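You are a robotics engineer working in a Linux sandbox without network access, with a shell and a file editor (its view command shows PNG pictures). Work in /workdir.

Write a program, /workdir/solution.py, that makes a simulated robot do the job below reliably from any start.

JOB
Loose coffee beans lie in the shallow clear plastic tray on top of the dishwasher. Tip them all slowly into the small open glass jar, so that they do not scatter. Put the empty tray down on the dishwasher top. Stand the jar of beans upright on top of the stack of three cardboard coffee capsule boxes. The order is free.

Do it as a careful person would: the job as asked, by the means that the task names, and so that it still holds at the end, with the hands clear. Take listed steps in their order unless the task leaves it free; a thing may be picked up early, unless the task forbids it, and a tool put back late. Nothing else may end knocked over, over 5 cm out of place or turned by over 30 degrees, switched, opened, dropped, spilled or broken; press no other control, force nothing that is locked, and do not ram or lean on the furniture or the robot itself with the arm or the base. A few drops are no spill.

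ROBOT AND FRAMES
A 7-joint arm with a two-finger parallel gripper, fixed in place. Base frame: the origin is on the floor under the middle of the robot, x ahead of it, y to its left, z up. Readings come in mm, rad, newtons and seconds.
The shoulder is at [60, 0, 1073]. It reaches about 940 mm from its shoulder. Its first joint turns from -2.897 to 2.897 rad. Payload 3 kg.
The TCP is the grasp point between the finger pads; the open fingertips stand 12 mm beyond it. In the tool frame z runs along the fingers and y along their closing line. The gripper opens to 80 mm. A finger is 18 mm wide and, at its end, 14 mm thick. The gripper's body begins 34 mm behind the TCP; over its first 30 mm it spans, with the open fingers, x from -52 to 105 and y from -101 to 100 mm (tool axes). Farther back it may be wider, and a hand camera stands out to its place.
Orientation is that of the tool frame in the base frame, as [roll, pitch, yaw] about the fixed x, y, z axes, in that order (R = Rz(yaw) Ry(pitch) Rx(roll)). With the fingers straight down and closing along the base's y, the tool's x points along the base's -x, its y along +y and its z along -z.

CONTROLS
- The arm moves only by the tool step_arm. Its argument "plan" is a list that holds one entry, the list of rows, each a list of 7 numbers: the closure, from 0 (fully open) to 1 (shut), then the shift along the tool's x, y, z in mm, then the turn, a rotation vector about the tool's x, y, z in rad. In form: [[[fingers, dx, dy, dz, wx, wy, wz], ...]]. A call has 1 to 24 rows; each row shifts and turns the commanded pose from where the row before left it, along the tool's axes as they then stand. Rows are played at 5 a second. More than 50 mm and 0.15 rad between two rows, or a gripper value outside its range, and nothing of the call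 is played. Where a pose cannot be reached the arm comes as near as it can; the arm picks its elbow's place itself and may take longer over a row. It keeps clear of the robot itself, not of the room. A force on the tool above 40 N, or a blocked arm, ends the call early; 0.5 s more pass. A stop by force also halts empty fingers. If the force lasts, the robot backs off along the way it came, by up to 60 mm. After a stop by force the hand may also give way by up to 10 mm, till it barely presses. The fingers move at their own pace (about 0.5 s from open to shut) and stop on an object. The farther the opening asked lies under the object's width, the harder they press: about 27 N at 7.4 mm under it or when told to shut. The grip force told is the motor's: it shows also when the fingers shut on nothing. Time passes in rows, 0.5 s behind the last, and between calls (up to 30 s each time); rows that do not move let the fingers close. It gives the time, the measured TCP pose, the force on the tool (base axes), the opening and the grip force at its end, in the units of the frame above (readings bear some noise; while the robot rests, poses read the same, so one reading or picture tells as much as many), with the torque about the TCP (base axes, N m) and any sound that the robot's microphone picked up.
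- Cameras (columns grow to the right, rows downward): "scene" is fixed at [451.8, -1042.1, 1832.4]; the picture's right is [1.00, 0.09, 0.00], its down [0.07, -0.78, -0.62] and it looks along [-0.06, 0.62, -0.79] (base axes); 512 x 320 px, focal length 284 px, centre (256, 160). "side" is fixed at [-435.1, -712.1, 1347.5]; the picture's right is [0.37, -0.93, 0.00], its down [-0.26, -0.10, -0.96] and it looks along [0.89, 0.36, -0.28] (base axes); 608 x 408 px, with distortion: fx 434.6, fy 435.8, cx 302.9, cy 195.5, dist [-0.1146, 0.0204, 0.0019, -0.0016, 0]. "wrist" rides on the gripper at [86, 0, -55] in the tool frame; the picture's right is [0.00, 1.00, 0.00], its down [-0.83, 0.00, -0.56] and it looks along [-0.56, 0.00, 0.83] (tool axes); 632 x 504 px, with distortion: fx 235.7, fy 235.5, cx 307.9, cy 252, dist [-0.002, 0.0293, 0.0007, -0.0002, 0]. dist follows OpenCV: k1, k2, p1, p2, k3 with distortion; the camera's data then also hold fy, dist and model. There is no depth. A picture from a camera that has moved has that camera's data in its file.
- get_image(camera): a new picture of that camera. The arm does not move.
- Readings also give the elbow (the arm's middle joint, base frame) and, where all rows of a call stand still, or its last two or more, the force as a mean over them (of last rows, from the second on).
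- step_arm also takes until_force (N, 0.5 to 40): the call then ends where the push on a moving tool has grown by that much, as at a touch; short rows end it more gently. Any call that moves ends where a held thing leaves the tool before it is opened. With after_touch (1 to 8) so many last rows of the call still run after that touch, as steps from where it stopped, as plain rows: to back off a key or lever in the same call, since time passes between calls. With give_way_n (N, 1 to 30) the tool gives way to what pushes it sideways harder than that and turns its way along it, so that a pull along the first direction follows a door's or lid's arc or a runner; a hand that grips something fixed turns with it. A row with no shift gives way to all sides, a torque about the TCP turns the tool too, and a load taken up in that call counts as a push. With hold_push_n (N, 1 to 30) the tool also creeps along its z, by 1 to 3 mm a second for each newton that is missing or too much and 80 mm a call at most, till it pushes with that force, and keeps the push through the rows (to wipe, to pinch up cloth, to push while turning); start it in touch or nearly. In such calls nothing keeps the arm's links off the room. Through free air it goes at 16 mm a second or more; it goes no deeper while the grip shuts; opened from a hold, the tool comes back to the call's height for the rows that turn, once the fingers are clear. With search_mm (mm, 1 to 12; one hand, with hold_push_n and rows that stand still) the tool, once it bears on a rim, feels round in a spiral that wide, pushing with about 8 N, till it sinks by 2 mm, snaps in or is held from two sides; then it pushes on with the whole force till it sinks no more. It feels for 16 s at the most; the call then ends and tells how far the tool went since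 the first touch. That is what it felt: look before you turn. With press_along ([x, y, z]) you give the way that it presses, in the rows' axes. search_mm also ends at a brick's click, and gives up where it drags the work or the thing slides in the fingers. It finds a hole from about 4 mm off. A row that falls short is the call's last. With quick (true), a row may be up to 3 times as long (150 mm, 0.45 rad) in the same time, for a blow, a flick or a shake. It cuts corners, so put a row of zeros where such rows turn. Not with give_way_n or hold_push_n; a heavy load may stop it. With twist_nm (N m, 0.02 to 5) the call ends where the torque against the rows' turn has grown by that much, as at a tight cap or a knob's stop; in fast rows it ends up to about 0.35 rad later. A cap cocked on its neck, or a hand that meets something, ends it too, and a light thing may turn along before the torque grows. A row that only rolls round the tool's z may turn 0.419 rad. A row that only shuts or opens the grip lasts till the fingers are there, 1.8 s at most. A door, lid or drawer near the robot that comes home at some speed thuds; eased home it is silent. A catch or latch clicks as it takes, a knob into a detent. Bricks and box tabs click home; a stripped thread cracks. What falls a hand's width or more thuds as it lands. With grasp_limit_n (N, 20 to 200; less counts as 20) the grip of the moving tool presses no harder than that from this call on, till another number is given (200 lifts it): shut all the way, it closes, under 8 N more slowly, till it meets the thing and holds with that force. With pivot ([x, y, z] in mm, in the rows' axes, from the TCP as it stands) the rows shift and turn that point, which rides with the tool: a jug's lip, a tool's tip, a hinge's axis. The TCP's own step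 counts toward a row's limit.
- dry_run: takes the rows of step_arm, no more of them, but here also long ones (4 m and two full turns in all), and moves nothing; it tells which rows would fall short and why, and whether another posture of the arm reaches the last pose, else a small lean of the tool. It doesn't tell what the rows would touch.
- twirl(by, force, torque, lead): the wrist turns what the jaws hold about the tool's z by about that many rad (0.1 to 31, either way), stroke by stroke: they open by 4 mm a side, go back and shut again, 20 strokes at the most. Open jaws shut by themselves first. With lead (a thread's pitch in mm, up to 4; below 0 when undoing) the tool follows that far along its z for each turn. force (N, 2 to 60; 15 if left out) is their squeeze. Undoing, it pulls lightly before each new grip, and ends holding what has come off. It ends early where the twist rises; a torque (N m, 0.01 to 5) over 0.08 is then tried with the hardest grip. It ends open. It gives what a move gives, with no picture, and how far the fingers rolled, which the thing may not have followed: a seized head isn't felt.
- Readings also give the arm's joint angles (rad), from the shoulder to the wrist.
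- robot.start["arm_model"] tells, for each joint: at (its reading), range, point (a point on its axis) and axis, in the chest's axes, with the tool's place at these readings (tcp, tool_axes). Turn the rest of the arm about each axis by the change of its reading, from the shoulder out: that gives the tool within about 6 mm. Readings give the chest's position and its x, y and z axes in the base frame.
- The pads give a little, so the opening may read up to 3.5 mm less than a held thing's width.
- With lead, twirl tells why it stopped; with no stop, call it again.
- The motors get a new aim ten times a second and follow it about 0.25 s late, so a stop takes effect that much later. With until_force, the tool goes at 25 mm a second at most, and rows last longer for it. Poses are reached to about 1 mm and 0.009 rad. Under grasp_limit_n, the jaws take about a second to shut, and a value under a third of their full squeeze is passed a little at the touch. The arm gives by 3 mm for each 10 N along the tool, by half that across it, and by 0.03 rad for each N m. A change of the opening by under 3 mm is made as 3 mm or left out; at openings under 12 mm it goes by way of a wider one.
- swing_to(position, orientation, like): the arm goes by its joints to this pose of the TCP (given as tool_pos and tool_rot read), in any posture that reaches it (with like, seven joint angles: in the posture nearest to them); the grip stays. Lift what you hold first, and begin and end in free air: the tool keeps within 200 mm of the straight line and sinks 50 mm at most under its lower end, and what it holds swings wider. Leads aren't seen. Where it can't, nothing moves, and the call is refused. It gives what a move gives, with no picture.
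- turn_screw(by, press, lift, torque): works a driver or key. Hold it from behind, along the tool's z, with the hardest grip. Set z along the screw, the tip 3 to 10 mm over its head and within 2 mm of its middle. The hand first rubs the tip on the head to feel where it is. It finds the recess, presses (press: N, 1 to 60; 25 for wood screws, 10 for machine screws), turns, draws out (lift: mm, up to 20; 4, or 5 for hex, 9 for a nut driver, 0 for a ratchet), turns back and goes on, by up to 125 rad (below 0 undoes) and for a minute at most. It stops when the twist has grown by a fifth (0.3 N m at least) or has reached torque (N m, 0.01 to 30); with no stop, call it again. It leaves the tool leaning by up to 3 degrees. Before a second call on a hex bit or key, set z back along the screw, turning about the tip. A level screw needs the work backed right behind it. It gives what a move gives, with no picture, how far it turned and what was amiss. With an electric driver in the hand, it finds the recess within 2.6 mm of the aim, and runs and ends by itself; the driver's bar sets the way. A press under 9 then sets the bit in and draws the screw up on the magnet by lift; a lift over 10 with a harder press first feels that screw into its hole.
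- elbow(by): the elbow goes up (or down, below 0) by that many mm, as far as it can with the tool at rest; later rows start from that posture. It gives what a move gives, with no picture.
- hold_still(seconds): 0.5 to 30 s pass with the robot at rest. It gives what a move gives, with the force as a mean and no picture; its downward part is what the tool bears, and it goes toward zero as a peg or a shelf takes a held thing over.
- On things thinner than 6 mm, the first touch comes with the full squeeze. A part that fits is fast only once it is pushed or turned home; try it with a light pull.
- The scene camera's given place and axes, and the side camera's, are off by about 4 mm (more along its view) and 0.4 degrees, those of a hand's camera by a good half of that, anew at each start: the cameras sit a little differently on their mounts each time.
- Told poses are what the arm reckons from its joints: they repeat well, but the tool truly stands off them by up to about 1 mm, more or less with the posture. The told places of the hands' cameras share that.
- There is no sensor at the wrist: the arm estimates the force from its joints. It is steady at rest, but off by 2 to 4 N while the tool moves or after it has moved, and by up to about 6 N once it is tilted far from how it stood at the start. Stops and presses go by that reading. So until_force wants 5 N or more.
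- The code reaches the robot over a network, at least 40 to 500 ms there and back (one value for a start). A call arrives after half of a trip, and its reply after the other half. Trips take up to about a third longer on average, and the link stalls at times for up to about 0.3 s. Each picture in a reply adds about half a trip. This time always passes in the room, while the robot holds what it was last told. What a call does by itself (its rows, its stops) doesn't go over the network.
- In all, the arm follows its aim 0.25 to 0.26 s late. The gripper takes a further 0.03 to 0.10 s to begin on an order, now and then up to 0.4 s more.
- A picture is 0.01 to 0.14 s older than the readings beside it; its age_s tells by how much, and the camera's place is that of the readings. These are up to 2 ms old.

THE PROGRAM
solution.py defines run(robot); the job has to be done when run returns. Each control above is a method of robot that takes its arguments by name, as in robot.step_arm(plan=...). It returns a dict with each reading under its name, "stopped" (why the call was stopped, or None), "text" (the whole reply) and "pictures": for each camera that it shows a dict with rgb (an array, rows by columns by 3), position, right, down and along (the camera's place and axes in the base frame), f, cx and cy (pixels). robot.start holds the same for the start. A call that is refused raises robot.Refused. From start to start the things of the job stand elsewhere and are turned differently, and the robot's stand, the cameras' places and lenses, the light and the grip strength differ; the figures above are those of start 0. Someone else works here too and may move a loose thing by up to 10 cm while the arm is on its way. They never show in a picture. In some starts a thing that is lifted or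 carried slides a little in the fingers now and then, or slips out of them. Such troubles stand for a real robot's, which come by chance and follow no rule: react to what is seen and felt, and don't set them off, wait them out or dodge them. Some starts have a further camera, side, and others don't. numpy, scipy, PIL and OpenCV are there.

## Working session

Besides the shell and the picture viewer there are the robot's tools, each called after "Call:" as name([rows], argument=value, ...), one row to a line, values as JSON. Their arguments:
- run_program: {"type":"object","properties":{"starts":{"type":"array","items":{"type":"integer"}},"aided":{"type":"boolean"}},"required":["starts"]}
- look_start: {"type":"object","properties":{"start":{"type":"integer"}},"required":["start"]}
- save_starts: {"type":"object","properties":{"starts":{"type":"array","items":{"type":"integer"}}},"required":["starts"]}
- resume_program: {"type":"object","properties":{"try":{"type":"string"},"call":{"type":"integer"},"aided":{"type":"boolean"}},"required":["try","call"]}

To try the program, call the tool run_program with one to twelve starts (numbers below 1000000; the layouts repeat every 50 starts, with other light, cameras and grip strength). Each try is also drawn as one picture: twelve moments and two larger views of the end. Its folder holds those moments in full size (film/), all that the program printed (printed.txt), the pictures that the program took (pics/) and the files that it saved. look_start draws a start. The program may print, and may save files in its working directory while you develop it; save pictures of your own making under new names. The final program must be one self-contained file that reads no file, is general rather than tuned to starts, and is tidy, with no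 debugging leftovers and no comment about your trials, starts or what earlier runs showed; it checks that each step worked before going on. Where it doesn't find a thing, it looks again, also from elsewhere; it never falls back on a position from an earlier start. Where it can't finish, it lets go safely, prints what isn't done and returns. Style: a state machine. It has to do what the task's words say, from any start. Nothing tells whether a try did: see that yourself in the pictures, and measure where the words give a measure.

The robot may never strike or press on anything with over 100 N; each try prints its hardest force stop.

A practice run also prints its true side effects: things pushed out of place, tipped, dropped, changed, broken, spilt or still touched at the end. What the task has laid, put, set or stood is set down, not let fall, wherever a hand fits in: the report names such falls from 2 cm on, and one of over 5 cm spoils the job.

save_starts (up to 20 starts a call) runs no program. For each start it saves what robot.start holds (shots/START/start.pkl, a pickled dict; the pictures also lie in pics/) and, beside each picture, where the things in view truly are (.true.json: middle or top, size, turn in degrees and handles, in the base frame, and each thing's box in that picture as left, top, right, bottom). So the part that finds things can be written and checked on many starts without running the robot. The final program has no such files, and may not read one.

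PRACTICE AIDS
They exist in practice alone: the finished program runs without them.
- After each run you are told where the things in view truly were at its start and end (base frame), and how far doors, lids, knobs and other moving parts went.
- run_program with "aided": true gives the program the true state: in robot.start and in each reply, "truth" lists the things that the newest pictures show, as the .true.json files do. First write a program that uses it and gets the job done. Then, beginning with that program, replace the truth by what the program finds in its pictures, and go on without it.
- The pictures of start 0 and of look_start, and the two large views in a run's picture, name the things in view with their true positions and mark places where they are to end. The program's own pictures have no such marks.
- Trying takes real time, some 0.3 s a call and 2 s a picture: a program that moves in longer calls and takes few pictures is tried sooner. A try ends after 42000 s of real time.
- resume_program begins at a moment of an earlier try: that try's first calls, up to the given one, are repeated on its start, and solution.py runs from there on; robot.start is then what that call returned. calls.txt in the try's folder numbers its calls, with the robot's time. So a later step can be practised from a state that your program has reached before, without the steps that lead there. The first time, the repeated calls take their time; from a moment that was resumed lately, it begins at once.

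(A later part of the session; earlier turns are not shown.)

```bash
cd /workdir && cat src/f_job.py
```

```text
# ---------------------------------------------------------------- the job

@dataclass(eq=False)
class Kind:
    """What sets the tray and the jar apart in handling."""
    name: str
    lines: list         # how it shows from afar
    edges: list         # how it shows from close by
    balls: np.ndarray
    block: object
    floor: tuple        # half length and width of the patch where beans may lie
    opening: float      # of the fingers on their way to it
    squeeze: float      # the opening asked for to hold it
    spin: float         # how far its heading may be off
    sag: float          # how far it may tilt over the pads
    swings: np.ndarray  # how it may turn between them


TRAY = Kind("tray", TRAY_LINES, TRAY_EDGES, TRAY_BALLS, tray_block, (68, 33), 40.0, 4.0,
            8 * DEG, 6 * DEG, np.arange(-15, 16, 3) * DEG)
JAR = Kind("jar", JAR_LINES, JAR_EDGES, JAR_BALLS, jar_block, (20, 20), 80.0, 55.0,
           0.0, 0.0, np.zeros(1))
FALLEN = Kind("fallen jar", FALLEN_LINES, FALLEN_EDGES, FALLEN_BALLS, fallen_block, (20, 20), 80.0, 55.0,
              12 * DEG, 0.0, np.arange(-15, 16, 5) * DEG)

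SETBACKS = 14
POURS = 3
TWIST = 0.45    # how far a joint may stand off its planned angle
SURVEY_SPOTS = ((150, 130), (130, -120), (240, 200), (90, 0), (220, -60))
# Steps of the tipping: up to which tilt, degrees a row, and the least score that the jar must then show with.
TILT_STEPS = ((25, 3.0, 0.52), (50, 3.0, None), (70, 3.0, 0.5), (84, 1.5, 0.35), (96, 0.7, None),
              (104, 0.7, None), (110, 0.7, None), (116, 0.7, None), (124, 1.0, None))


class Job:
    """The state machine. Each state is a method that returns the next state, or None at the end."""

    def __init__(self, robot):
        self.arm = Arm(robot)
        self.kin = Kinematics(robot.start)
        self.room = None
        self.stack_seen = False
        self.places = {}        # where the tray and the jar are known to stand
        self.hints = {}         # where to look for them first
        self.has_beans = {}
        self.strays = 0
        self.pours = 0
        self.jar_moves = 0
        self.jar_raised = False
        self.stacked = False
        self.plan = None
        self.ruled_out = []     # plans that the arm could not follow
        self.load = None        # the kind of thing in the fingers
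        self.grip = None        # the tool's pose in that thing's frame
        self.trail = []         # the poses that it has been carried through

    def run(self):
        state, setbacks = self.decide, 0
        while state:
            try:
                state = state()
            except (Stuck, self.arm.robot.Refused) as trouble:
                print(f"{state.__name__}: {trouble}")
                setbacks += 1
                self.let_go()
                state = self.decide if setbacks < SETBACKS and not self.load else None
        if self.has_beans.get(TRAY, True) or not self.has_beans.get(JAR) or self.strays:
            print("not done: the beans are not all in the jar")
        if not self.stacked:
            print("not done: the jar is not on the stack")

    # ---- states

    def decide(self):
        if self.room is None:
            return self.find_room
        if self.jar_raised:
            return self.inspect
        if len(self.places) < 2:
            return self.survey
        if FALLEN in self.places:
            return self.plan_righting
        emptied = not self.has_beans[TRAY] and (self.has_beans[JAR] or self.pours)
        if not emptied and self.pours < POURS:
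            return self.plan_pouring
        return self.plan_stacking if self.stack_seen else self.find_stack

    def find_room(self):
        top, score = find_top([self.arm.look(), *self.arm.look_round()])
        if score < 4:
            self.arm.line(turn("z", -0.3) @ self.arm.pose)
            raise Stuck("the dishwasher is not in sight")
        self.room = Room(self.kin, top)
        top, score = fit_top([self.view(self.room.spot(150, 0), 500)], top)
        self.room = Room(self.kin, top) if score > 0.35 else None
        if self.room is None:
            raise Stuck("the edges of the dishwasher top are not where they seemed")
        return self.decide

    def find_stack(self):
        for offset in ((-110, 0, 0), (-170, -60, 0), (-80, 60, 0)):
            picture = self.view(self.room.stack @ shift(offset), 260)
            chart = Chart(self.room.stack, (-200, 160, -180, 180), 3.0)
            score, stack = locate([picture], BOX_LINES, chart, np.arange(-44, 45, 4) * DEG)[0]
            if score > 0.4:
                self.room.stack, self.stack_seen = stack, True
                return self.decide
        raise Stuck("the stack of boxes is not in sight")

    def survey(self):
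        self.places, pictures = {}, []
        for kind in (TRAY, JAR):
            self.confirm(kind, [self.hints[kind]] if kind in self.hints else [])
        chart = Chart(self.room.top, (-80, 460, -380, 380), 2.0)
        for spot in SURVEY_SPOTS:
            if len(self.places) == 2:
                break
            pictures = pictures[-1:] + [self.view(self.room.spot(*spot), 370)]
            for kind, yaws in ((TRAY, np.arange(0, 180, 4) * DEG), (JAR, np.zeros(1))):
                if kind not in self.places and len(pictures) == 2:
                    self.confirm(kind, [pose for _, pose in locate(pictures, kind.lines, chart, yaws, 5)])
        if TRAY not in self.places:
            raise Stuck("the tray is not found")
        return self.decide if JAR in self.places else self.find_fallen_jar

    def find_fallen_jar(self):
        pictures = [self.view(self.room.spot(*spot), 370) for spot in SURVEY_SPOTS[:3]]
        chart = Chart(self.room.top, (-20, 460, -330, 470), 2.0)
        for _, pose in locate(pictures, FALLEN.lines, chart, np.arange(0, 180, 15) * DEG, 8):
            if not self.has_room(FALLEN, pose):
                continue
            pose, score = refit(self.view(pose, 240), FALLEN.edges, pose, 14, 90 * DEG)
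            if score > 0.6:
                self.places[FALLEN] = pose
                pictures = [self.view(pose @ shift(x, 0, 0), 175) for x in (-90, -35, 0, 35, 90)]
                fits = [climb(lambda poses: np.mean([agreement(p, FALLEN.edges, poses) for p in pictures], axis=0),
                              pose @ turn("z", flip), (8, 8, 0, 0, 0, 10 * DEG), 7, 3) for flip in (0, np.pi)]
                print([(round(heading(p) / DEG), round(s, 2)) for p, s in fits])
                self.places[FALLEN] = max(fits, key=lambda fit: fit[1])[0]
                return self.decide
        raise Stuck("the jar is not found")

    def plan_righting(self):
        plans = self.untried(fallen_plans(self.room, self.places[FALLEN], self.obstacles(but=FALLEN), []))
        if not plans:
            self.ruled_out = []
            raise Stuck("there is no way to take the fallen jar")
        self.plan = plans[0]
        return self.right_jar

    def right_jar(self):
        self.pick_up(FALLEN)
        self.carry(self.plan["carry"][1:-1])
        end = self.plan["carry"][-1]
        if end[2, 2] < 0.5:
            self.load, self.grip, self.trail = JAR, inverse(LYING) @ self.grip, [self.trail[-1] @ LYING]
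            end = end @ LYING
        self.set_down(end)
        return self.decide

    def plan_pouring(self):
        tray, jar = self.places[TRAY], self.places[JAR]
        here = self.untried(pour_plans(self.room, jar, tray))
        if (not here or here[0]["margin"] < 0.75) and self.jar_moves < 3:
            options = [(self.untried(pour_plans(self.room, spot, tray)), spot) for spot in pouring_spots(self.room, tray)]
            for worth, spot in sorted(((p[0]["worth"], s) for p, s in options if p), key=lambda o: -o[0]):
                if here and worth < here[0]["worth"] + 0.2:
                    break
                moves = self.untried(jar_plans(self.room, jar, spot, [tray_block(tray)]))
                if moves:
                    self.plan = moves[0]
                    return self.move_jar
        if not here:
            self.ruled_out = []
            raise Stuck("there is no way to pour from here")
        self.plan = here[0]
        return self.fetch_tray

    def move_jar(self):
        self.pick_up(JAR)
        self.carry(self.plan["carry"][1:-1])
        self.set_down(self.plan["carry"][-1])
        self.jar_moves += 1
        return self.decide

    def fetch_tray(self):
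        self.pick_up(TRAY)
        self.carry(self.plan["carry"][1:])
        return self.pour

    def pour(self):
        way, side, last = self.plan["way"], self.plan["side"], 0.0
        for tilt, rate, least in TILT_STEPS:
            tilts = np.linspace(last, tilt, int(np.ceil((tilt - last) / rate)) + 1)[1:] * DEG
            picture = self.advance([tipped(self.places[JAR], way, side, t) for t in tilts])
            last = tilt
            if least:
                jar, score = refit(picture, JAR.edges, self.places[JAR], 10, least=0.2)
                if score < least:
                    raise Stuck("the jar is not before the tray's corner")
                if apart(jar, self.places[JAR])[0] > 5 and score > 0.55:
                    self.places[JAR] = self.hints[JAR] = jar
        self.pours += 1
        return self.put_tray_down

    def put_tray_down(self):
        way, side, jar = self.plan["way"], self.plan["side"], self.places[JAR]
        self.advance([tipped(jar, way, side, t) for t in np.linspace(FULL_TILT, 0, 25)[1:]])
        plans = tray_rests(self.room, self.trail[-1], self.grip, jar, self.arm.joints)
        rest = next((plan for plan in plans[:20] if self.arm.reaches(plan["path"])), None)
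        if rest is None:
            raise Stuck("there is no free place for the tray within reach")
        self.carry(rest["carry"][1:-1])
        self.set_down(rest["carry"][-1])
        return self.survey

    def plan_stacking(self):
        goal = self.room.stack @ shift(-18, 0, 0)
        plans = self.untried(jar_plans(self.room, self.places[JAR], goal, [tray_block(self.places[TRAY])]))
        if not plans:
            self.ruled_out = []
            raise Stuck("there is no way to bring the jar to the stack")
        self.plan = plans[0]
        return self.stack_jar

    def stack_jar(self):
        self.pick_up(JAR)
        self.carry(self.plan["carry"][1:-1])
        self.jar_raised = True
        self.set_down(self.plan["carry"][-1])
        return self.inspect

    def inspect(self):
        self.jar_raised = False
        for offset in ((-150, 0, 0), (-110, 60, 0)):
            picture = self.view(self.room.stack @ shift(offset), 260)
            jar, score = refit(picture, JAR.edges, self.room.stack, 36)
            if score > 0.5:
                self.stacked = True
                return None
        self.stack_seen = False
        raise Stuck("the jar does not stand on the stack")

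    def untried(self, plans):
        return [plan for plan in plans if not any(alike(plan, other) for other in self.ruled_out)]

    # ---- moving the empty hand

    def obstacles(self, but=None):
        return [kind.block(pose) for kind, pose in self.places.items() if kind is not but]

    def clearance(self, path):
        return self.room.ease([path], self.arm.joints, self.obstacles(), OPEN_HAND_BALLS, joints=False)[0][0]

    def route(self, goal, posture):
        """Poses and postures that lead the empty hand toward the goal, over the things that are in the way."""
        arm, best = self.arm, None
        for height in (0, 180, 260, 350, 430):
            first, last = (shift(0, 0, max(0, TOP_Z + height - p[2, 3])) @ p for p in (arm.pose, goal))
            a = self.kin.solve(first[None], arm.joints[None], 20, relax=False)[0][0]
            b = self.kin.solve(last[None], posture[None], 20)[0][0]
            postures = np.linspace(a, b, int(np.abs(b - a).max() / 0.12) + 2)
            poses = self.kin.forward(postures)[0]
            margin = self.clearance(smooth([arm.pose, *poses, goal], 40, 0.13))
            if best is None or margin > best[0] + 0.1:
                best = margin, poses, postures
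            if margin > 0.8:
                break
        if best[0] < min(0.15, self.clearance([arm.pose]) - 0.1):
            raise Stuck("there is no clear way for the hand")
        return best[1:]

    def travel(self, goal, posture):
        """Bring the empty hand to the goal. If the arm falls short or ends up twisted, go again by its joints."""
        arm = self.arm
        path = smooth([arm.pose, *self.route(goal, posture)[0], goal], 40, 0.13)
        arrived = arm.play(path)
        if arm.in_touch():
            k = int(np.argmin([np.dot(apart(pose, arm.pose), (1, 100)) for pose in path]))
            arm.play(path[max(0, k - 3):k][::-1])
            raise Stuck("the hand met something on its way")
        if not arrived or np.abs(arm.joints - posture).max() > TWIST:
            poses, postures = self.route(goal, posture)
            stages = list(zip(poses, postures))[:0:-4][::-1]
            arm.line(poses[0])
            if arm.in_touch() or not (all(arm.swing(*stage) for stage in stages) and arm.line(goal)):
                raise Stuck("the arm did not get to its goal")

    def view(self, place, distance):
        """A picture of the place from above; from farther up where the hand has no room."""
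        turns = [hand(yaw * DEG, pitch * DEG) for yaw in range(0, 360, 15) for pitch in (20, 35)]
        for height in (distance, distance + 70, distance + 150):
            poses = np.array([shift(place[:3, 3] + height * UP) @ t @ shift(-EYE) for t in turns])
            margin, q = self.room.ease(poses[:, None], None, self.obstacles(), OPEN_HAND_BALLS)
            effort = 0.1 * np.abs(q[:, 0] - self.arm.joints).sum(axis=1) + 0.4 * (np.arange(len(poses)) % 2)
            k = np.argmax(np.where(margin > 0.6, np.minimum(margin, AMPLE) - effort, -np.inf))
            if margin[k] > 0.6:
                self.travel(poses[k], q[k, 0])
                return self.arm.look()
        raise Stuck("there is no room for the hand to look from")

    def has_room(self, kind, pose):
        """Whether a thing could be at the pose, on the dishwasher top or on the counter beside it."""
        gap = block_gap(carried(pose[None], kind.balls), self.room.appliances + self.obstacles())[0]
        return self.room.inside(pose, SINK_EDGE) > 0 and pose[2, 3] < TOP_Z + 1 and gap > -25

    def confirm(self, kind, candidates):
        """Look closely at the likely places of a thing till it is seen at one, and note whether it holds beans."""
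        for pose in candidates:
            if not self.has_room(kind, pose):
                continue
            picture = self.view(pose, 240)
            pose, score = refit(picture, kind.edges, pose, 10, kind.spin)
            if score > 0.58:
                self.places[kind] = self.hints[kind] = pose
                self.has_beans[kind] = len(beans_on(picture, pose, *kind.floor)) > 0
                return

    # ---- handling

    def pick_up(self, kind):
        arm, pose, grip = self.arm, self.plan["start"], self.plan["grip"]
        arm.closure = 1 - kind.opening / 80
        self.travel(shift(0, 0, HOVER) @ pose @ grip, self.plan["posture"])
        for look in range(5):
            seen, score = refit(arm.look(), kind.edges, pose, 12, kind.spin)
            moved, pose = apart(seen, pose)[0], seen
            if score < 0.53 or look == 4:
                raise Stuck(f"the {kind.name} is no longer where it was")
            if look and moved < 2:
                break
            arm.line(shift(0, 0, HOVER) @ pose @ grip)
        self.places[kind] = self.hints[kind] = pose
        if not arm.reaches(self.plan["path"]):
            self.ruled_out.append(self.plan)
            raise Stuck(f"the arm cannot carry the {kind.name} that way")
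        if not arm.line(pose @ grip, step=13, until_force=12):
            raise Stuck(f"the hand met something on its way down to the {kind.name}")
        seen, score = refit(arm.look(), kind.edges, pose, 8, kind.spin / 2)
        if score < 0.42 or apart(seen, pose)[0] > 5:
            raise Stuck(f"the {kind.name} moved under the hand")
        arm.open_to(kind.squeeze)
        if not arm.holds():
            raise Stuck(f"the fingers missed the {kind.name}")
        self.load, self.grip, self.trail = kind, grip, [pose]
        del self.places[kind]
        self.advance(between(pose, shift(0, 0, LOW) @ pose, 8, 1))

    def carry(self, poses):
        poses = smooth([self.trail[-1], *poses], 20, 0.08)
        for part in np.array_split(np.array(poses), 1 + len(poses) // 10):
            self.advance(part)

    def advance(self, poses):
        """Move the held thing through the poses, then check that it is still held as it was."""
        arm, kind = self.arm, self.load
        arrived = arm.play([pose @ self.grip for pose in poses])
        here = arm.pose @ inverse(self.grip)
        self.trail += list(poses[:1 + np.argmin([np.dot(apart(p, here), (1, 100)) for p in poses])])
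        picture = self.check_grip()
        slide, swing = apart(self.grip, self.plan["grip"])
        if (slide > 8 or swing > 6 * DEG + kind.sag * 1.5) and self.trail[-1][2, 3] < TOP_Z + 200:
            raise Stuck(f"the {kind.name} slid in the fingers")
        if not arrived:
            self.ruled_out.append(self.plan)
            raise Stuck(f"the arm was stopped while carrying the {kind.name}")
        return picture

    def check_grip(self):
        """See how the held thing sits in the fingers now."""
        arm, kind = self.arm, self.load
        if not arm.holds():
            self.load = None
            raise Stuck(f"the {kind.name} slipped out of the fingers")
        picture = arm.look()
        self.grip = inverse(fit_held(picture, kind, arm.pose, self.grip)[0]) @ arm.pose
        return picture

    def set_down(self, pose):
        """Lower the held thing until it stands at the pose, open the fingers and lift them off."""
        arm, kind = self.arm, self.load
        on_stack = pose[2, 3] > TOP_Z + HIGH
        for _ in range(5):
            goal = pose @ self.grip
            near = shift(0, 0, np.clip(arm.pose[2, 3] - goal[2, 3], 0, 6)) @ goal
            below = shift(0, 0, -9 if on_stack else -5) @ goal
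            untouched = arm.play(between(arm.pose, near, 5, 0.03) + between(near, below, 2, 1), until_force=6)
            if untouched and on_stack:
                raise Stuck(f"nothing bears the {kind.name}")
            self.check_grip()
            height = (arm.pose @ inverse(self.grip))[2, 3] - pose[2, 3]
            if height < 4:
                break
        if height > 12:
            raise Stuck(f"the {kind.name} does not come down")
        self.load = None
        self.release(kind.opening)
        seen, score = refit(arm.look(), kind.edges, pose, 12, kind.spin)
        self.hints[kind] = seen
        if score < 0.53:
            raise Stuck(f"the {kind.name} does not stand where it was put")
        self.places[kind] = seen

    def release(self, opening):
        self.arm.open_to(max(opening, self.arm.gap))
        self.arm.line(shift(0, 0, HOVER) @ self.arm.pose, step=15)

    def let_go(self):
        """After a setback: take what is held back to a free place, set it down and clear the hand."""
        for _ in range(3):
            try:
                if self.load:
                    way = [self.arm.pose @ inverse(self.grip), *self.trail[::-1]]
                    way = way[:1 + next((k for k, pose in enumerate(way) if self.can_rest(pose)), len(way))]
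                    self.arm.play([pose @ self.grip for pose in smooth(way, 20, 0.07)])
                    self.trail, self.jar_raised = self.trail[:len(self.trail) + 1 - len(way)], False
                    self.set_down(flat(*way[-1][:2, 3], heading(way[-1])))
                elif self.arm.pose[2, 3] < TOP_Z + 100:
                    self.release(40)
                break
            except (Stuck, self.arm.robot.Refused) as trouble:
                print(f"let_go: {trouble}")
        self.places = {}

    def can_rest(self, pose):
        rest = flat(*pose[:2, 3], heading(pose))
        return (pose[2, 2] > np.cos(12 * DEG) and pose[2, 3] < TOP_Z + HIGH + 10 and self.room.inside(rest) > 45
                and self.room.load_ease([[rest]], self.load.balls, self.obstacles())[0] > 0.6)


def run(robot):
    Job(robot).run()
```

```bash
cd /workdir && cat src/e_see.py
```

```text
# ---------------------------------------------------------------- pictures

def sample(image, pixels):
    return cv2.remap(image, pixels.astype(np.float32), None, cv2.INTER_LINEAR, borderValue=(np.nan,) * 4)


class Picture:
    """A camera's picture that can be read at points of the room. Hidden points read as NaN."""

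    def __init__(self, data, offset=(0, 0, 0)):
        self.pose = shift(np.add(data["position"], offset))
        self.pose[:3, :3] = np.array([data["right"], data["down"], data["along"]]).T
        self.focus = np.array([data["f"], data.get("fy", data["f"])])
        self.centre = np.array([data["cx"], data["cy"]]) - 0.5
        self.distortion = data.get("dist", np.zeros(5))
        self.colour = np.log(cv2.GaussianBlur(data["rgb"].astype(np.float32), (0, 0), 0.7) + 8)
        self.light = self.colour.mean(axis=2)
        self.warmth = self.colour[..., 0] - self.colour[..., 2]
        down, right = np.gradient(self.light - cv2.GaussianBlur(self.light, (0, 0), 3.0))
        tensor = np.dstack([down * down - right * right, -2 * right * down, right * right + down * down])
        tensor = cv2.GaussianBlur(tensor, (0, 0), 0.6)
        level = tensor[..., 2] + cv2.GaussianBlur(tensor[..., 2], (0, 0), 3.0) + 0.0025 ** 2
        self.grain = 2 * tensor[..., :2] / level[..., None]     # edges as cosine and sine of twice their slope

    def project(self, points):
        local = apply(inverse(self.pose), points)
        depth = np.maximum(local[..., 2], 1e-3)
        x, y = np.clip(local[..., 0] / depth, -3, 3), np.clip(local[..., 1] / depth, -3, 3)
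        k1, k2, p1, p2, k3 = self.distortion
        r2 = x * x + y * y
        near = np.minimum(r2, 2.5)
        gain = 1 + near * (k1 + near * (k2 + near * k3))
        pixels = np.stack([x * gain + 2 * p1 * x * y + p2 * (r2 + 2 * x * x),
                           y * gain + p1 * (r2 + 2 * y * y) + 2 * p2 * x * y], axis=-1)
        return np.where(local[..., 2:] > 1, pixels * self.focus + self.centre, -1e3)

    def read(self, points, image="light"):
        """An image of this picture, or one of its own by name, at an array (n, m, 3) of points."""
        image = getattr(self, image) if isinstance(image, str) else image
        return sample(image, self.project(points))

    def hide(self, pose, low, high):
        """Blank out what a box, given by two corners in the frame pose, covers."""
        steps = [np.linspace(a, b, 5) for a, b in zip(low, high)]
        points = apply(pose, np.stack(np.meshgrid(*steps), axis=-1).reshape(-1, 3))
        pixels = self.project(points[apply(inverse(self.pose), points)[:, 2] > 5])
        if len(pixels):
            mask = np.zeros(self.light.shape, np.uint8)
            cv2.fillConvexPoly(mask, cv2.convexHull(np.round(pixels).astype(np.int32)), 1)
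            for image in (self.light, self.warmth, self.colour, self.grain):
                image[mask > 0] = np.nan

    def hide_hand(self, tool, gap):
        self.hide(tool, (-30, -100, -60), (21, 100, -34))
        for side in (1, -1):
            for z, deep, inner, outer in ((-7, 13, -1, 15.5), (-18, -7, 8, 22), (-29, -18, 11, 27), (-36, -27, 5, 28)):
                self.hide(tool, (-11, side * (gap / 2 + inner), z), (11, side * (gap / 2 + outer), deep))


class Contour:
    """A curve on a thing, and how it shows.

    rate takes the brightness on the curve, inside and outside of it, and before and behind along it.
    With facing 1 or -1 it shows only on the side toward the camera, or only on the far side.
    """

    def __init__(self, curve, width, rate, weight=1.0, facing=0, image="light"):
        self.points, self.normals = curve
        self.width, self.rate, self.weight, self.facing, self.image = width, rate, weight, facing, image
        self.share = weight / 2 if facing else weight

    def stencil(self, normals):
        across, along = self.width * normals, self.width * np.cross(UP, normals)
        return 0 * across, -across, across, -along, along

    def shows(self, picture, points, normals):
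        return self.facing * ((picture.pose[:3, 3] - points) * normals).sum(axis=-1) >= 0

    def ratings(self, picture, poses):
        """How well each point shows (up to 1), with the thing at each of the poses."""
        turns = poses[:, :3, :3].transpose(0, 2, 1)
        points = self.points @ turns + poses[:, None, :3, 3]
        rating = self.rate(*(picture.read(points + step @ turns, self.image) for step in self.stencil(self.normals)))
        return rating * self.shows(picture, points, self.normals @ turns)


class Edge:
    """A level curve on a thing that shows from close by as a sharp edge or line, bright or dark."""

    def __init__(self, curve, weight, facing=0):
        self.points, self.normals = curve
        self.weight, self.facing = weight, facing

    def course(self, eyes):
        """For each place of the camera in the thing's frame: the points, the way the edge runs, and what shows."""
        shows = self.facing * ((eyes[:, None] - self.points) * self.normals).sum(axis=-1) >= 0
        return self.points, np.cross(UP, self.normals), shows

    def ratings(self, picture, poses):
        """How well the picture's grain follows the edge at each point, with the thing at each of the poses."""
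        turns, places = poses[:, :3, :3].transpose(0, 2, 1), poses[:, None, :3, 3]
        points, ways, shows = self.course(((picture.pose[:3, 3] - places) @ poses[:, :3, :3])[:, 0])
        points = points @ turns + places
        pixels = picture.project(points)
        x, y = np.moveaxis(picture.project(points + ways @ turns) - pixels, -1, 0)
        grain = sample(picture.grain, pixels)
        rating = (grain[..., 0] * (x * x - y * y) + grain[..., 1] * 2 * x * y) / (x * x + y * y + 1e-9)
        return np.where(shows, rating, np.nan)


class Flanks(Edge):
    """The two sides of an upright cylinder, wherever the camera stands."""

    def __init__(self, radius, heights, weight):
        self.radius, self.heights, self.weight = radius, np.asarray(heights, float), weight

    def course(self, eyes):
        distance = np.hypot(eyes[:, :1], eyes[:, 1:2])
        angles = (np.arctan2(eyes[:, 1:2], eyes[:, :1])
                  + np.arccos(np.minimum(self.radius / distance, 1)) * np.repeat([1, -1], len(self.heights)))
        points = np.stack([self.radius * np.cos(angles), self.radius * np.sin(angles),
                           0 * angles + np.tile(self.heights, 2)], axis=-1)
        return points, UP[None], distance > self.radius


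class End(Edge):
    """A circle that shows on its near side, and all round from beyond it (side 1: from above, -1: from below)."""

    def __init__(self, curve, weight, side):
        super().__init__(curve, weight, facing=1)
        self.side = side

    def course(self, eyes):
        points, ways, shows = super().course(eyes)
        return points, ways, shows | (self.side * (eyes[:, 2:] - points[:, 2]) > 0)


class Laid:
    """An edge of the jar, for poses of the fallen jar's frame."""

    def __init__(self, edge):
        self.edge, self.weight = edge, edge.weight

    def ratings(self, picture, poses):
        return self.edge.ratings(picture, poses @ LYING)


def segment(a, b, normal, spacing):
    n = max(2, int(np.linalg.norm(np.subtract(b, a)) / spacing))
    return np.linspace(a, b, n), np.tile(normal, (n, 1)).astype(float)


def joined(*curves):
    return tuple(np.concatenate(parts) for parts in zip(*curves))


def thinned(curve):
    """An outline with few points left on its long sides, since these say nothing of where its ends are."""
    points, normals = curve
    keep = (np.abs(normals[:, 0]) > 0.01) | (np.arange(len(points)) % 4 == 0)
    return points[keep], normals[keep]


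def brighter_inside(middle, inner, outer, before, behind):
    return np.tanh((inner - outer) / 0.6)


def bright_line(middle, inner, outer, before, behind):
    return np.tanh((before + middle + behind - 1.5 * (inner + outer)) / 3 / 0.025)


def dark_line(middle, inner, outer, before, behind):
    return np.tanh((1.5 * (inner + outer) - before - middle - behind) / 3 / 0.03)


def any_edge(middle, inner, outer, before, behind):
    return np.tanh((np.abs(inner - outer) - np.abs(before - behind)) / 0.1)


def darker_inside(middle, inner, outer, before, behind):
    return np.tanh((outer - inner) / 0.08)


def match(pictures, contours, poses):
    """The mean rating of the contours for each of the poses; what is hidden counts as nothing."""
    total = sum(c.weight * np.nan_to_num(c.ratings(p, poses)).mean(axis=1) for c in contours for p in pictures)
    return total / len(pictures) / sum(c.share for c in contours)


def agreement(picture, edges, poses, least=0.3):
    """The mean rating of those parts of the edges that show, for each of the poses."""
    ratings = [(edge.weight, edge.ratings(picture, poses)) for edge in edges]
    total = sum(weight * np.nan_to_num(rating).mean(axis=1) for weight, rating in ratings)
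    shown = sum(weight * np.isfinite(rating).mean(axis=1) for weight, rating in ratings)
    return total / np.maximum(shown, least * sum(edge.weight for edge in edges))


def nudged(pose, steps):
    """The pose moved along and turned about its own axes by each row (x, y, z, wx, wy, wz) of steps."""
    moves = np.tile(np.eye(4), (len(steps), 1, 1))
    moves[:, :3, 3], moves[:, :3, :3] = steps[:, :3], Rotation.from_rotvec(steps[:, 3:]).as_matrix()
    return pose @ moves


def climb(score, pose, reach, first=9, rounds=5):
    """The best-scoring pose within reach (x, y, z, wx, wy, wz) of pose, and its score."""
    reach, count = np.array(reach, float), first
    for _ in range(rounds):
        axes = [np.linspace(-r, r, count) if r else [0.0] for r in reach]
        poses = nudged(pose, np.stack(np.meshgrid(*axes), axis=-1).reshape(-1, 6))
        scores = np.concatenate([score(part) for part in np.array_split(poses, 1 + len(poses) // 2000)])
        pose, reach, count = poses[np.argmax(scores)], reach * 2 / (count - 1), 5
    return pose, scores.max()


class Chart:
    """A level grid of points over a patch (depth from, to, left from, to) of the frame."""

    def __init__(self, frame, patch, cell):
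        self.frame, self.cell = frame, cell
        u, v = np.meshgrid(np.arange(*patch[:2], cell), np.arange(*patch[2:], cell), indexing="ij")
        self.local = np.stack([u, v, 0 * u], axis=-1)

    def points(self, z):
        return apply(self.frame, self.local + [0, 0, z])

    def gather(self, layers, offsets):
        """For each cell, the sum over the layers of the value that lies at the layer's offset from it."""
        cells = np.round(offsets[:, :2] / self.cell).astype(int)
        rows, columns = self.local.shape[:2]
        total = np.zeros((rows, columns), np.float32)
        for layer, (i, j) in zip(layers, cells):
            total[max(0, -i):rows - max(0, i), max(0, -j):columns - max(0, j)] += (
                layer[max(0, i):rows + min(0, i), max(0, j):columns + min(0, j)])
        return total

    def scores(self, pictures, contours, yaws):
        """How well level contours show with their thing at each cell, for each of the yaws."""
        normals = np.array([turn("z", k * 15 * DEG)[:3, 0] for k in range(24)])
        scores = np.zeros((len(yaws), *self.local.shape[:2]), np.float32)
        for contour in contours:
            points = self.points(contour.points[0, 2])
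            layers = np.zeros((24, *points.shape[:2]), np.float32)
            for picture in pictures:
                plane = picture.read(points, contour.image)
                for layer, normal in zip(layers, normals):
                    rating = contour.rate(*(self.moved(plane, step) for step in contour.stencil(normal)))
                    layer += np.nan_to_num(rating) * contour.shows(picture, points, self.frame[:3, :3] @ normal)
            for score, yaw in zip(scores, yaws):
                ways = (np.arctan2(contour.normals[:, 1], contour.normals[:, 0]) + yaw) / (15 * DEG)
                facing = [layers[k] for k in np.round(ways).astype(int) % 24]
                score += self.gather(facing, apply(turn("z", yaw), contour.points)) * contour.weight / len(facing)
        return scores / len(pictures) / sum(c.share for c in contours)

    def moved(self, plane, step):
        move = np.float32([[1, 0, -step[1] / self.cell], [0, 1, -step[0] / self.cell]])
        return cv2.warpAffine(plane, move, plane.shape[::-1], borderValue=np.nan)

    def peaks(self, scores, yaws, count, apart_by):
        """Poses at the highest scores (yaws, rows, columns) that lie apart from each other."""
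        best, which = scores.max(axis=0), scores.argmax(axis=0)
        poses = []
        for _ in range(count):
            cell = np.unravel_index(np.argmax(best), best.shape)
            poses.append(self.frame @ shift(self.local[cell]) @ turn("z", yaws[which[cell]]))
            best[np.linalg.norm(self.local - self.local[cell], axis=-1) < apart_by] = -np.inf
        return poses


# ---------------------------------------------------------------- finding things

# Where the dark pads meet the white fingers of the open hand, in the tool frame.
PAD_EDGES = [Contour(joined(segment((8.7, side * 50.0, 11), (8.7, side * 50.0, -5), (0, -side, 0), 1.2),
                            segment((7.5, side * 48.8, -6.2), (-7.5, side * 48.8, -6.2), (0, -side, 0), 1.2)),
                     0.7, brighter_inside) for side in (1, -1)]
TOP_EDGES = [Contour(joined(segment((-3, -295, 0), (-3, 295, 0), (-1, 0, 0), 10),
                            segment((5, 300, 0), (400, 300, 0), (0, 1, 0), 10),
                            segment((5, -300, 0), (260, -300, 0), (0, -1, 0), 10)), width, brighter_inside)
             for width in (9.0, 3.0)]


def camera_offset(data, tool):
    """How far the hand camera truly sits from its told place (tool axes), judged by the open fingers."""
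    picture = Picture(data)
    seen, score = climb(lambda poses: match([picture], PAD_EDGES, poses), tool, (8, 8, 8, 0, 0, 0), first=21)
    return apply(inverse(seen), tool[:3, 3]) if score > 0.5 else np.zeros(3)


def tints(picture):
    """Images of how green, how like cardboard, how white and how black each pixel is."""
    red, green, blue = picture.colour.transpose(2, 0, 1)
    light = picture.light - np.nanmedian(picture.light)
    warm = red - blue - np.nanmedian((red - blue)[light > 0.3])
    return dict(green=np.clip(np.minimum(green - red - 0.12, 2 * (green - blue)) / 0.15, 0, 1),
                card=np.clip((warm - 0.25) / 0.2, 0, 1),
                white=np.clip(light / 0.4, 0, 1) * np.clip((0.25 - warm) / 0.1, 0, 1),
                black=np.clip((-0.4 - light) / 0.4, 0, 1))


# Spots that show a tint from most sides: (tint, weight, height, depths, lefts) in the frame of the dishwasher top.
LANDMARKS = [
    ("green", 3.0, 60, (390, 430, 470), (0,)),
    ("green", 3.0, 160, (390, 430, 470), (0,)),
    ("green", 2.0, 20, (260, 300, 340), (-30, 30)),
    ("card", 1.0, 90, (490, 550), (200, 245)),
    ("card", 1.0, 220, (490, 550), (200, 245)),
    ("black", 0.7, 230, (345, 385), (-215, -175)),
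    ("white", 3.0, 0, (40, 120, 200), (-260, -130, 0, 130, 260)),
    ("white", -1.5, 0, (40, 120, 200), (-360, 360)),
]


def find_top(pictures):
    """The frame of the dishwasher top, from the tints of what stands on it, then from its edges."""
    chart = Chart(shift(0, 0, TOP_Z), (-1400, 1400, -1400, 1400), 20.0)
    images = [tints(picture) for picture in pictures]
    layers, offsets = [], []
    for tint, weight, z, depths, lefts in LANDMARKS:
        layer = sum(np.nan_to_num(p.read(chart.points(z), i[tint])) for p, i in zip(pictures, images))
        spots = [(u, v, 0) for u in depths for v in lefts]
        layers += [layer * weight / len(spots) / len(pictures)] * len(spots)
        offsets += spots
    yaws = np.arange(0, 360, 4) * DEG
    scores = np.array([chart.gather(layers, apply(turn("z", yaw), offsets)) for yaw in yaws])
    return chart.peaks(scores, yaws, 1, 0)[0], scores.max()


def fit_top(pictures, top):
    top, _ = climb(lambda poses: match(pictures, TOP_EDGES[:1], poses), top, (70, 70, 0, 0, 0, 12 * DEG), 17, 2)
    return climb(lambda poses: match(pictures, TOP_EDGES[1:], poses), top, (10, 10, 0, 0, 0, 1.5 * DEG), 9, 3)


TRAY_LINES = [Contour(outline((77.5, 42.0, 21.5), TRAY_H - 0.5), 4.5, bright_line, 1.0),
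              Contour(outline(TRAY_FLOOR, 2.0), 4.0, bright_line, 0.6)]
JAR_LINES = [Contour(circle(27.0, JAR_H), 2.6, dark_line, 1.0, facing=-1),
             Contour(circle(23.7, JAR_H), 2.6, bright_line, 0.4, facing=-1),
             Contour(circle(29.0, JAR_H), 2.5, darker_inside, 0.4, facing=-1),
             Contour(circle(25.5, 0.0), 3.5, darker_inside, 0.4, facing=-1),
             Contour(circle(28.0, 61.5), 3.5, dark_line, 1.0, facing=1),
             Contour(circle(30.0, 57.0), 3.0, darker_inside, 0.8, facing=1),
             Contour(circle(29.3, 0.0), 2.6, dark_line, 0.4, facing=1)]
TRAY_EDGES = [Edge(thinned(outline(shape, z, 3.0)), weight)
              for shape, z, weight in (((80.7, 45.2, 24.7), 60.3, 1.0), ((76.2, 40.7, 20.2), 55.5, 1.0),
                                       ((76.3, 40.8, 20.3), 60.5, 0.4), ((68.0, 32.5, 18.0), 1.5, 0.7))]
JAR_EDGES = [Edge(circle(26.0, 70.6), 1.0), Edge(circle(30.0, 60.0), 0.8, facing=1),
             Edge(circle(27.0, 61.3), 0.4, facing=-1), Edge(circle(29.4, 2.0), 0.8, facing=1),
             Flanks(JAR_R, np.arange(6, 58, 3), 0.6)]
FALLEN_LINES = [Contour(outline((JAR_H / 2, JAR_R, 8.0), JAR_R), 5.0, darker_inside)]
FALLEN_EDGES = [Laid(edge) for edge in (Edge(circle(28.0, 1.0), 1.0, facing=1), Edge(circle(26.0, 4.0), 1.0, facing=-1),
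                                        End(circle(26.0, 71.0), 1.0, 1), Flanks(27.5, np.arange(6, 56, 3), 1.5))]
BOX_TOP = outline((BOX_DEPTH / 2, BOX_WIDTH / 2, 1.0), 0.0)
BOX_LINES = [Contour(BOX_TOP, 4.0, brighter_inside, 2.0, image="warmth"), Contour(BOX_TOP, 2.0, any_edge)]


def locate(pictures, contours, chart, yaws, count=3):
    """The best places for an upright thing on the chart: [(score, pose)], best first."""
    found = []
    for pose in chart.peaks(chart.scores(pictures, contours, yaws), yaws, count, 25):
        reach = (4, 4, 0, 0, 0, 4 * DEG if len(yaws) > 1 else 0)
        pose, score = climb(lambda poses: match(pictures, contours, poses), pose, reach, 5, 4)
        found.append((score, pose))
    return sorted(found, key=lambda pair: -pair[0])


def refit(picture, edges, pose, reach, spin=0.0, least=0.3):
    """An upright thing's pose within reach (mm) and spin (rad) of where it was taken to be, and its score."""
    return climb(lambda poses: agreement(picture, edges, poses, least), pose, (reach, reach, 0, 0, 0, spin),
                 first=int(reach) + 3 if spin else 2 * int(reach) + 1, rounds=4)


def fit_held(picture, kind, tool, grip):
    """The pose of a thing in the fingers, and its score. It may have crept, sagged, or slid down and swung."""
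    pivot = tool @ turn("y", np.arctan2(-grip[0, 2], grip[0, 0]))
    thing = inverse(pivot) @ tool @ inverse(grip)

    def score(pivots):
        return agreement(picture, kind.edges, pivots @ thing)

    def settle(pose):
        pose, _ = climb(score, pose, (1, 1, 0, kind.sag, 0, 0), 9 if kind.sag else 3, 2)
        pose, _ = climb(score, pose, (3, 1, 2, 0, 0, 0), 5, 2)
        return climb(score, pose, (0.5, 0.5, 0.5, kind.sag / 6, 0, 0), 3, 1)

    down = -pivot[2, :3] * [1, 0, 1]
    down /= max(np.linalg.norm(down), 0.3)
    slides = nudged(pivot, np.array([[*(drop * down + aside * np.cross(down, (0, 1, 0))), 0, swing, 0]
                                     for drop in np.arange(0, 42, 1.2) for aside in np.arange(-4.5, 5, 1.5)
                                     for swing in kind.swings if drop > 8 or abs(swing) > 5 * DEG]))
    kept, slid = settle(pivot), settle(slides[np.argmax(score(slides))])
    DBG[:] = [kept[1], slid[1], apart(kept[0], slid[0])[0]]
    pose, rating = slid if slid[1] > kept[1] + 0.1 else kept
    return pose @ thing, rating
DBG = []


def beans_on(picture, pose, half_length, half_width, sizes=(0, np.inf)):
    """Places (n, 3) of beans, or of heaps of them, on a level patch about the pose. sizes limits their area."""
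    chart = Chart(pose, (-half_length - 12, half_length + 12, -half_width - 12, half_width + 12), 0.8)
    points = chart.points(3.0)
    plane = picture.read(points)
    seen = ndimage.binary_erosion(np.isfinite(plane), iterations=5, border_value=1)
    ground = cv2.medianBlur((np.nan_to_num(plane, nan=np.nanmedian(plane)) * 40).astype(np.uint8), 35) / 40
    dark = ndimage.binary_opening((ground - plane > 0.36) & seen, np.ones((4, 4)))
    dark &= (np.abs(chart.local[..., :2]) < (half_length, half_width)).all(axis=-1)
    _, _, stats, centres = cv2.connectedComponentsWithStats(dark.astype(np.uint8))
    area = stats[1:, cv2.CC_STAT_AREA] * chart.cell ** 2
    columns, rows = np.round(centres[1:][(sizes[0] < area) & (area < sizes[1])]).astype(int).T
    return points[rows, columns]


def stray_beans(pictures, room, things):
    """Places of beans that show in two of the pictures, on the open top or on the counter beside it."""
    sightings = [beans_on(picture, room.spot(230, 70), 227, 365, (18, 400)) for picture in pictures]
    beans = []
    for bean in np.concatenate(sightings):
        seen = sum((np.linalg.norm(others - bean, axis=1) < 4).any() for others in sightings)
        free = block_gap(np.array([[[*bean, 0]]]), [*room.appliances, stack_block(room.stack), *things])[0] > 3
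        if seen > 1 and free and all(np.linalg.norm(bean - other) > 5 for other in beans):
            beans.append(bean)
    return beans
```

```bash
cd /workdir && cat src/c_arm.py src/d_plan.py
```

```text
# ---------------------------------------------------------------- moving and looking

class Stuck(Exception):
    """A step could not be carried out."""


class Arm:
    """Moves the tool through poses given in the base frame and keeps the latest readings."""

    def __init__(self, robot):
        self.robot = robot
        self.closure = 0.0
        self.take(robot.start)
        self.camera_offset = camera_offset(robot.start["pictures"]["wrist"], self.pose)

    def take(self, reply):
        self.reply = reply
        self.pose = shift(reply["tool_pos"])
        self.pose[:3, :3] = Rotation.from_euler("xyz", reply["tool_rot"]).as_matrix()
        self.joints = np.array(reply["joint angles"])
        self.gap = reply["finger_gap"]
        return reply

    def rows(self, poses):
        rows, last = [], self.pose
        for pose in poses:
            step = inverse(last) @ pose
            rows.append([float(v) for v in (self.closure, *step[:3, 3], *rotvec(step))])
            last = pose
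        return rows

    def play(self, poses, **options):
        """Go through the poses, one a row. True if the tool got to the last one."""
        poses = list(poses)
        while poses:
            part = between(self.pose, poses.pop(0), 48, 0.145)
            room = 24 - len(part)
            part, poses = part + poses[:room], poses[room:]
            self.take(self.robot.step_arm(plan=[self.rows(part)], **options))
            distance, angle = apart(self.pose, part[-1])
            if self.reply["stopped"] or distance > 6 or angle > 0.05:
                return False
        return True

    def holds(self):
        """Whether the fingers have stopped on something a little wider than the opening asked for."""
        return 1 < self.gap - 80 * (1 - self.closure) < 10

    def in_touch(self):
        """Whether the last move ended against something."""
        return bool(self.reply["stopped"]) or np.linalg.norm(self.reply["contact_force"]) > 11

    def reaches(self, poses):
        """Whether the arm can follow the poses from its present posture."""
        return "would fall short" not in self.robot.dry_run(plan=[self.rows(poses)])

    def line(self, goal, step=35.0, swing=0.12, **options):
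        return self.play(between(self.pose, goal, step, swing), **options)

    def swing(self, pose, posture):
        """Go to the pose by the joints, ending in about that posture. True if the tool got there."""
        angles = Rotation.from_matrix(pose[:3, :3]).as_euler("xyz")
        self.take(self.robot.swing_to(position=pose[:3, 3].tolist(), orientation=angles.tolist(), like=posture.tolist()))
        return not self.in_touch()

    def open_to(self, gap, **options):
        self.closure = float(np.clip(1 - gap / 80, 0, 1))
        self.take(self.robot.step_arm(plan=[self.rows([self.pose] * 3)], **options))

    def look(self):
        """A picture from the hand camera, with the hand itself blanked out."""
        data = self.robot.get_image(camera="wrist")["pictures"]["wrist"]
        picture = Picture(data, self.pose[:3, :3] @ self.camera_offset)
        picture.hide_hand(self.pose, self.gap)
        return picture

    def look_round(self):
        """Pictures from the fixed cameras."""
        return [Picture(self.robot.get_image(camera=name)["pictures"][name])
                for name in self.robot.start["pictures"] if name != "wrist"]

# ---------------------------------------------------------------- planning

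AMPLE = 1.4             # a margin beyond this is no better
LOW, HIGH = 22.0, 88.0  # carrying heights: just off the top, and over the jar
OVER_STACK = 40.0       # the jar's foot passes this far over the stack
HOVER = 65.0            # the hand looks from this far over a grip
FULL_TILT = 124 * DEG


def pinch(side):
    """The tool's pose in the tray's frame: on a long wall, with the camera over the pouring (+x) end."""
    return shift(-25, side * 40.0, TRAY_H - 12) @ hand(0, 30 * DEG, -side * TRAY_TAPER)


def clasp(pitch):
    """The tool's pose in the jar's frame: as deep over the jar as the palm allows."""
    ahead = 3 + 4.6 * pitch
    height = JAR_H - (32 + ahead - JAR_MOUTH_R * np.sin(pitch)) / np.cos(pitch)
    return shift(0, 0, height) @ hand(0, pitch) @ shift(0, 0, -ahead)


def lip(side):
    """The outer tip of the pouring corner, across from the pinched wall, in the tray's frame."""
    a, b, r = TRAY_RIM
    return np.array([a - r + r * np.sqrt(0.5), -side * (b - r + r * np.sqrt(0.5)), TRAY_H])


def tipped(jar, way, side, tilt):
    """The tray's pose when tipped by tilt toward the heading way, its lip drawing up to the jar's mouth."""
    near = np.clip((tilt / DEG - 10) / 60, 0, 1)
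    height = np.interp(tilt / DEG, (0, 45, 75), (LOW + TRAY_H, JAR_H + 16, JAR_H + 3))
    return (flat(*jar[:2, 3], way, jar[2, 3]) @ shift(-62 + 54 * near, 0, height)
            @ turn("y", tilt) @ turn("z", side * 45 * DEG) @ shift(-lip(side)))


def glide(start, end, spin, z, via=None, count=10):
    """Upright poses at height z from over start to over end, turning by spin, bent through via."""
    a, b = start[:2, 3], end[:2, 3]
    pull = (a + b) / 2 if via is None else 2 * via[:2, 3] - (a + b) / 2
    return [flat(*((1 - t) ** 2 * a + 2 * t * (1 - t) * pull + t * t * b), heading(start) + spin * t, z)
            for t in np.linspace(0, 1, count)]


def spins(start, end):
    """The turns about the vertical that lead from start to end."""
    short = wrap(heading(end) - heading(start))
    return [s for s in (short, short - np.sign(short) * 2 * np.pi) if abs(s) < 4.6]


def smooth(poses, step, swing):
    return [p for a, b in zip(poses, poses[1:]) for p in between(a, b, step, swing)]


def tray_ways(room, start, end, jar):
    """Ways to carry the tray level from start to end: (poses, margin, cost), the clear ones only."""
    vias = [None] + [room.spot(u, v) for u in (60, 150) for v in (-60, 60)] + [room.spot(190, 150)]
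    ways, costs = [], []
    for spin in spins(start, end):
        for via in vias:
            for height in (LOW, HIGH):
                way = glide(start, end, spin, TOP_Z + height, via, 12)
                length = np.linalg.norm(np.diff([p[:2, 3] for p in way], axis=0), axis=1).sum()
                ways.append([start] + way + [end])
                costs.append(0.3 * (height == HIGH) + 0.04 * abs(spin) + length / 3000)
    ways = np.array(ways)
    margin = room.load_ease(ways[:, 2:-2], TRAY_BALLS, [jar_block(jar), stack_block(room.stack)])
    depth = apply(inverse(room.top), ways[:, :, :3, 3])[..., 0].min(axis=1)
    costs = np.array(costs) + np.clip(50 - depth, 0, 60) / 100
    return [(w, m, c) for w, m, c in zip(ways, margin, costs) if m > 0.4]


def ranked(room, plans, things, q=None):
    """The plans that the arm can follow, best first. Without the posture q, they begin over the thing."""
    plans = [p for p in plans if p["margin"] > 0.2]
    if not plans:
        return []
    for plan in plans:
        over = shift(0, 0, HOVER * (q is None)) @ plan["start"]
        plan["path"] = np.concatenate([[over], plan["carry"], *plan.get("tilts", ())]) @ plan["grip"]
    for plan, margin, postures in zip(plans, *room.ease([p["path"] for p in plans], q, things)):
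        plan["margin"] = min(plan["margin"], margin)
        plan["worth"] = min(plan["margin"], AMPLE) - 2 * max(0, 0.6 - plan["margin"]) - plan["cost"]
        plan["posture"] = postures[0]
    return sorted((p for p in plans if p["margin"] > 0.2), key=lambda p: -p["worth"])


def alike(plan, other):
    """Whether two plans begin and end with much the same poses of the tool."""
    return all(np.dot(apart(plan["path"][k], other["path"][k]), (1, 100)) < 35 for k in (0, -1))


def pour_plans(room, jar, tray):
    """Ranked plans to take the tray, bring it to the jar and tip it."""
    ways = heading(room.top) + np.arange(-180, 180, 10) * DEG
    block = [jar_block(jar)]
    plans = []
    for side in (1, -1):
        grip = pinch(side)
        pours = np.array([[tipped(jar, way, side, t) for t in np.linspace(0, FULL_TILT, 7)] for way in ways])
        margin = np.minimum(room.ease(pours @ grip, things=block)[0],
                            room.load_ease(pours, TRAY_BALLS, [stack_block(room.stack)]))
        for start in (tray, tray @ turn("z", np.pi)):
            if room.ease([[shift(0, 0, HOVER) @ start @ grip, start @ grip]], things=block)[0][0] < 0.2:
                continue
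            for k in np.argsort(-margin)[:7]:
                if margin[k] > 0.2:
                    plans += [dict(start=start, side=side, grip=grip, way=ways[k], carry=carry, tilts=[pours[k, 1:]],
                                   margin=min(clear + 0.5, margin[k] + 0.3), cost=cost)
                              for carry, clear, cost in tray_ways(room, start, pours[k, 0], jar)]
    return ranked(room, plans, block)


def jar_ways(room, start, end):
    """Ways to carry the jar upright from start to end: (poses, cost). It stays low for as long as it can."""
    ways = []
    for spin in spins(start, end):
        cost = 0.12 * abs(spin)
        if end[2, 3] > TOP_Z + HIGH:
            for foot, extra in ((room.spot(230, 185), 0.0), (room.spot(150, 150), 0.15), (start, 0.3)):
                low = glide(start, foot, 0.0, TOP_Z + LOW, count=6)
                high = glide(low[-1], end, 0.0, end[2, 3] + OVER_STACK, count=5)
                way = [start, *low, *np.linspace(low[-1], high[0], 5)[1:-1], *high, end]
                for turning in ((1, 6), (7, 13)):
                    shares = np.interp(range(len(way)), turning, (0, 1))
                    ways.append(([pose @ turn("z", spin * t) for pose, t in zip(way, shares)], cost + extra))
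        else:
            for via in (None, room.spot(60, 0), room.spot(160, 0), room.spot(160, 120)):
                for height in (LOW, HIGH):
                    ways.append(([start, *glide(start, end, spin, TOP_Z + height, via), end],
                                 cost + 0.3 * (height == HIGH) + 0.1 * (via is not None)))
    return ways


def jar_plans(room, jar, goal, things):
    """Ranked plans to take the jar and stand it at goal, on the dishwasher or on the stack."""
    yaws = np.arange(0, 360, 15) * DEG
    starts, ends = (np.array([flat(*place[:2, 3], yaw, place[2, 3]) for yaw in yaws]) for place in (jar, goal))
    plans = []
    for pitch in np.array([0, 5, 10, 18, 25, 32]) * DEG:
        grip = clasp(pitch)
        first, last = (room.ease(np.stack([shift(0, 0, over) @ places @ grip, places @ grip], axis=1),
                                 None, things, OPEN_HAND_BALLS)[0]
                       for places, over in ((starts, HOVER), (ends, OVER_STACK)))
        margins = np.minimum(first[:, None], last)
        worth = np.minimum(margins, 1.0) - 0.12 * np.abs(wrap(yaws[:, None] - yaws))
        for i, j in zip(*np.unravel_index(np.argsort(-worth, axis=None)[:48], worth.shape)):
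            if margins[i, j] > 0.2:
                plans += [dict(start=starts[i], grip=grip, carry=np.array(carry), margin=margins[i, j],
                               cost=cost + 2.0 * pitch) for carry, cost in jar_ways(room, starts[i], ends[j])]
    if plans:
        clear = room.load_ease([p["carry"][1:-1] for p in plans], JAR_BALLS, [*things, stack_block(room.stack)])
        for plan, free in zip(plans, clear):
            plan["margin"] = min(plan["margin"], free + 0.8 * (free > 0.4))
    return ranked(room, plans, things)


def raised(tilt):
    """A fallen jar's turn about its middle that lifts its mouth by tilt."""
    return shift(0, 0, JAR_R) @ turn("y", -tilt) @ shift(0, 0, -JAR_R)


def fallen_plans(room, fallen, things, strays):
    """Ranked plans to stand a fallen jar up. If there is none, plans to lay it where there is room for that."""
    rests = np.array([room.spot(110, v, yaw * DEG) for v in (190, 100, 0, -100) for yaw in range(0, 360, 30)])
    rests = rests[block_gap(carried(rests, FALLEN_BALLS), things + strays) > 15]
    side_grip = LYING @ shift(0, 0, 40) @ hand(0, 65 * DEG) @ shift(0, 0, -5)
    standing = np.array([shift(0, 0, z) @ raised(t * DEG) for z, t in ((LOW, 45), (LOW, 68), (LOW, 90), (5, 90))])
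    ease = room.ease(rests[:, None] @ np.concatenate([[np.eye(4)], standing]) @ side_grip, None, things)[0]
    rests = rests[np.argsort(-ease)[:10]]
    top_grips = [shift(0, 0, JAR_R) @ hand(yaw, pitch * DEG) @ shift(0, 0, -3 - 0.3 * pitch)
                 for yaw in (0, np.pi) for pitch in (0, 20)]
    for grips, ending in (([side_grip], standing), (top_grips, [np.eye(4)])):
        plans = []
        for rest in rests:
            for way, cost in jar_ways(room, fallen, rest):
                carry = np.array([*way[:2], *(way[1:-1] @ raised(20 * DEG)), *(rest @ ending)])
                clear = room.load_ease([carry[3:-1]], FALLEN_BALLS, things)[0]
                plans += [dict(start=fallen, grip=grip, carry=carry, margin=clear + 1.5, cost=cost) for grip in grips]
        plans = ranked(room, plans, things)
        if plans:
            return plans
    return []


def tray_rests(room, here, grip, jar, q):
    """Ranked plans to carry the held tray from here to a free place, out of the jar's way to the stack."""
    block = [jar_block(jar)]
    lane = np.array(glide(jar, room.spot(230, 185), 0.0, TOP_Z, count=6))
    rests = np.array([room.spot(u, v, yaw * DEG) for u in (105, 130) for v in (-170, -100, -30, 50, 180)
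                      for yaw in range(0, 360, 30)])
    reach = room.ease(np.stack([rests @ grip, shift(0, 0, HOVER) @ rests @ grip], axis=1), None, block)[0]
    plans = []
    for rest in rests[reach > 0.5]:
        gaps = block_gap(carried(lane, JAR_BALLS), [tray_block(rest)])
        if gaps[0] > 30 and room.load_ease([[rest]], TRAY_BALLS)[0] > 1.5:
            crowding = np.clip(100 - gaps[0], 0, 70) / 100 + np.clip(60 - gaps.min(), 0, 60) / 100
            plans += [dict(start=here, grip=grip, carry=carry, margin=clear, cost=cost + crowding)
                      for carry, clear, cost in tray_ways(room, here, rest, jar)]
    return ranked(room, sorted(plans, key=lambda p: p["cost"])[:300], block, q)


def pouring_spots(room, tray):
    """Places on the dishwasher top where the jar may stand for the pouring."""
    spots = np.array([room.spot(u, v) for u in (75, 110, 150) for v in (215, 170, 120, 60)])
    return spots[block_gap(carried(spots, JAR_BALLS), [tray_block(tray)]) > 45]
```

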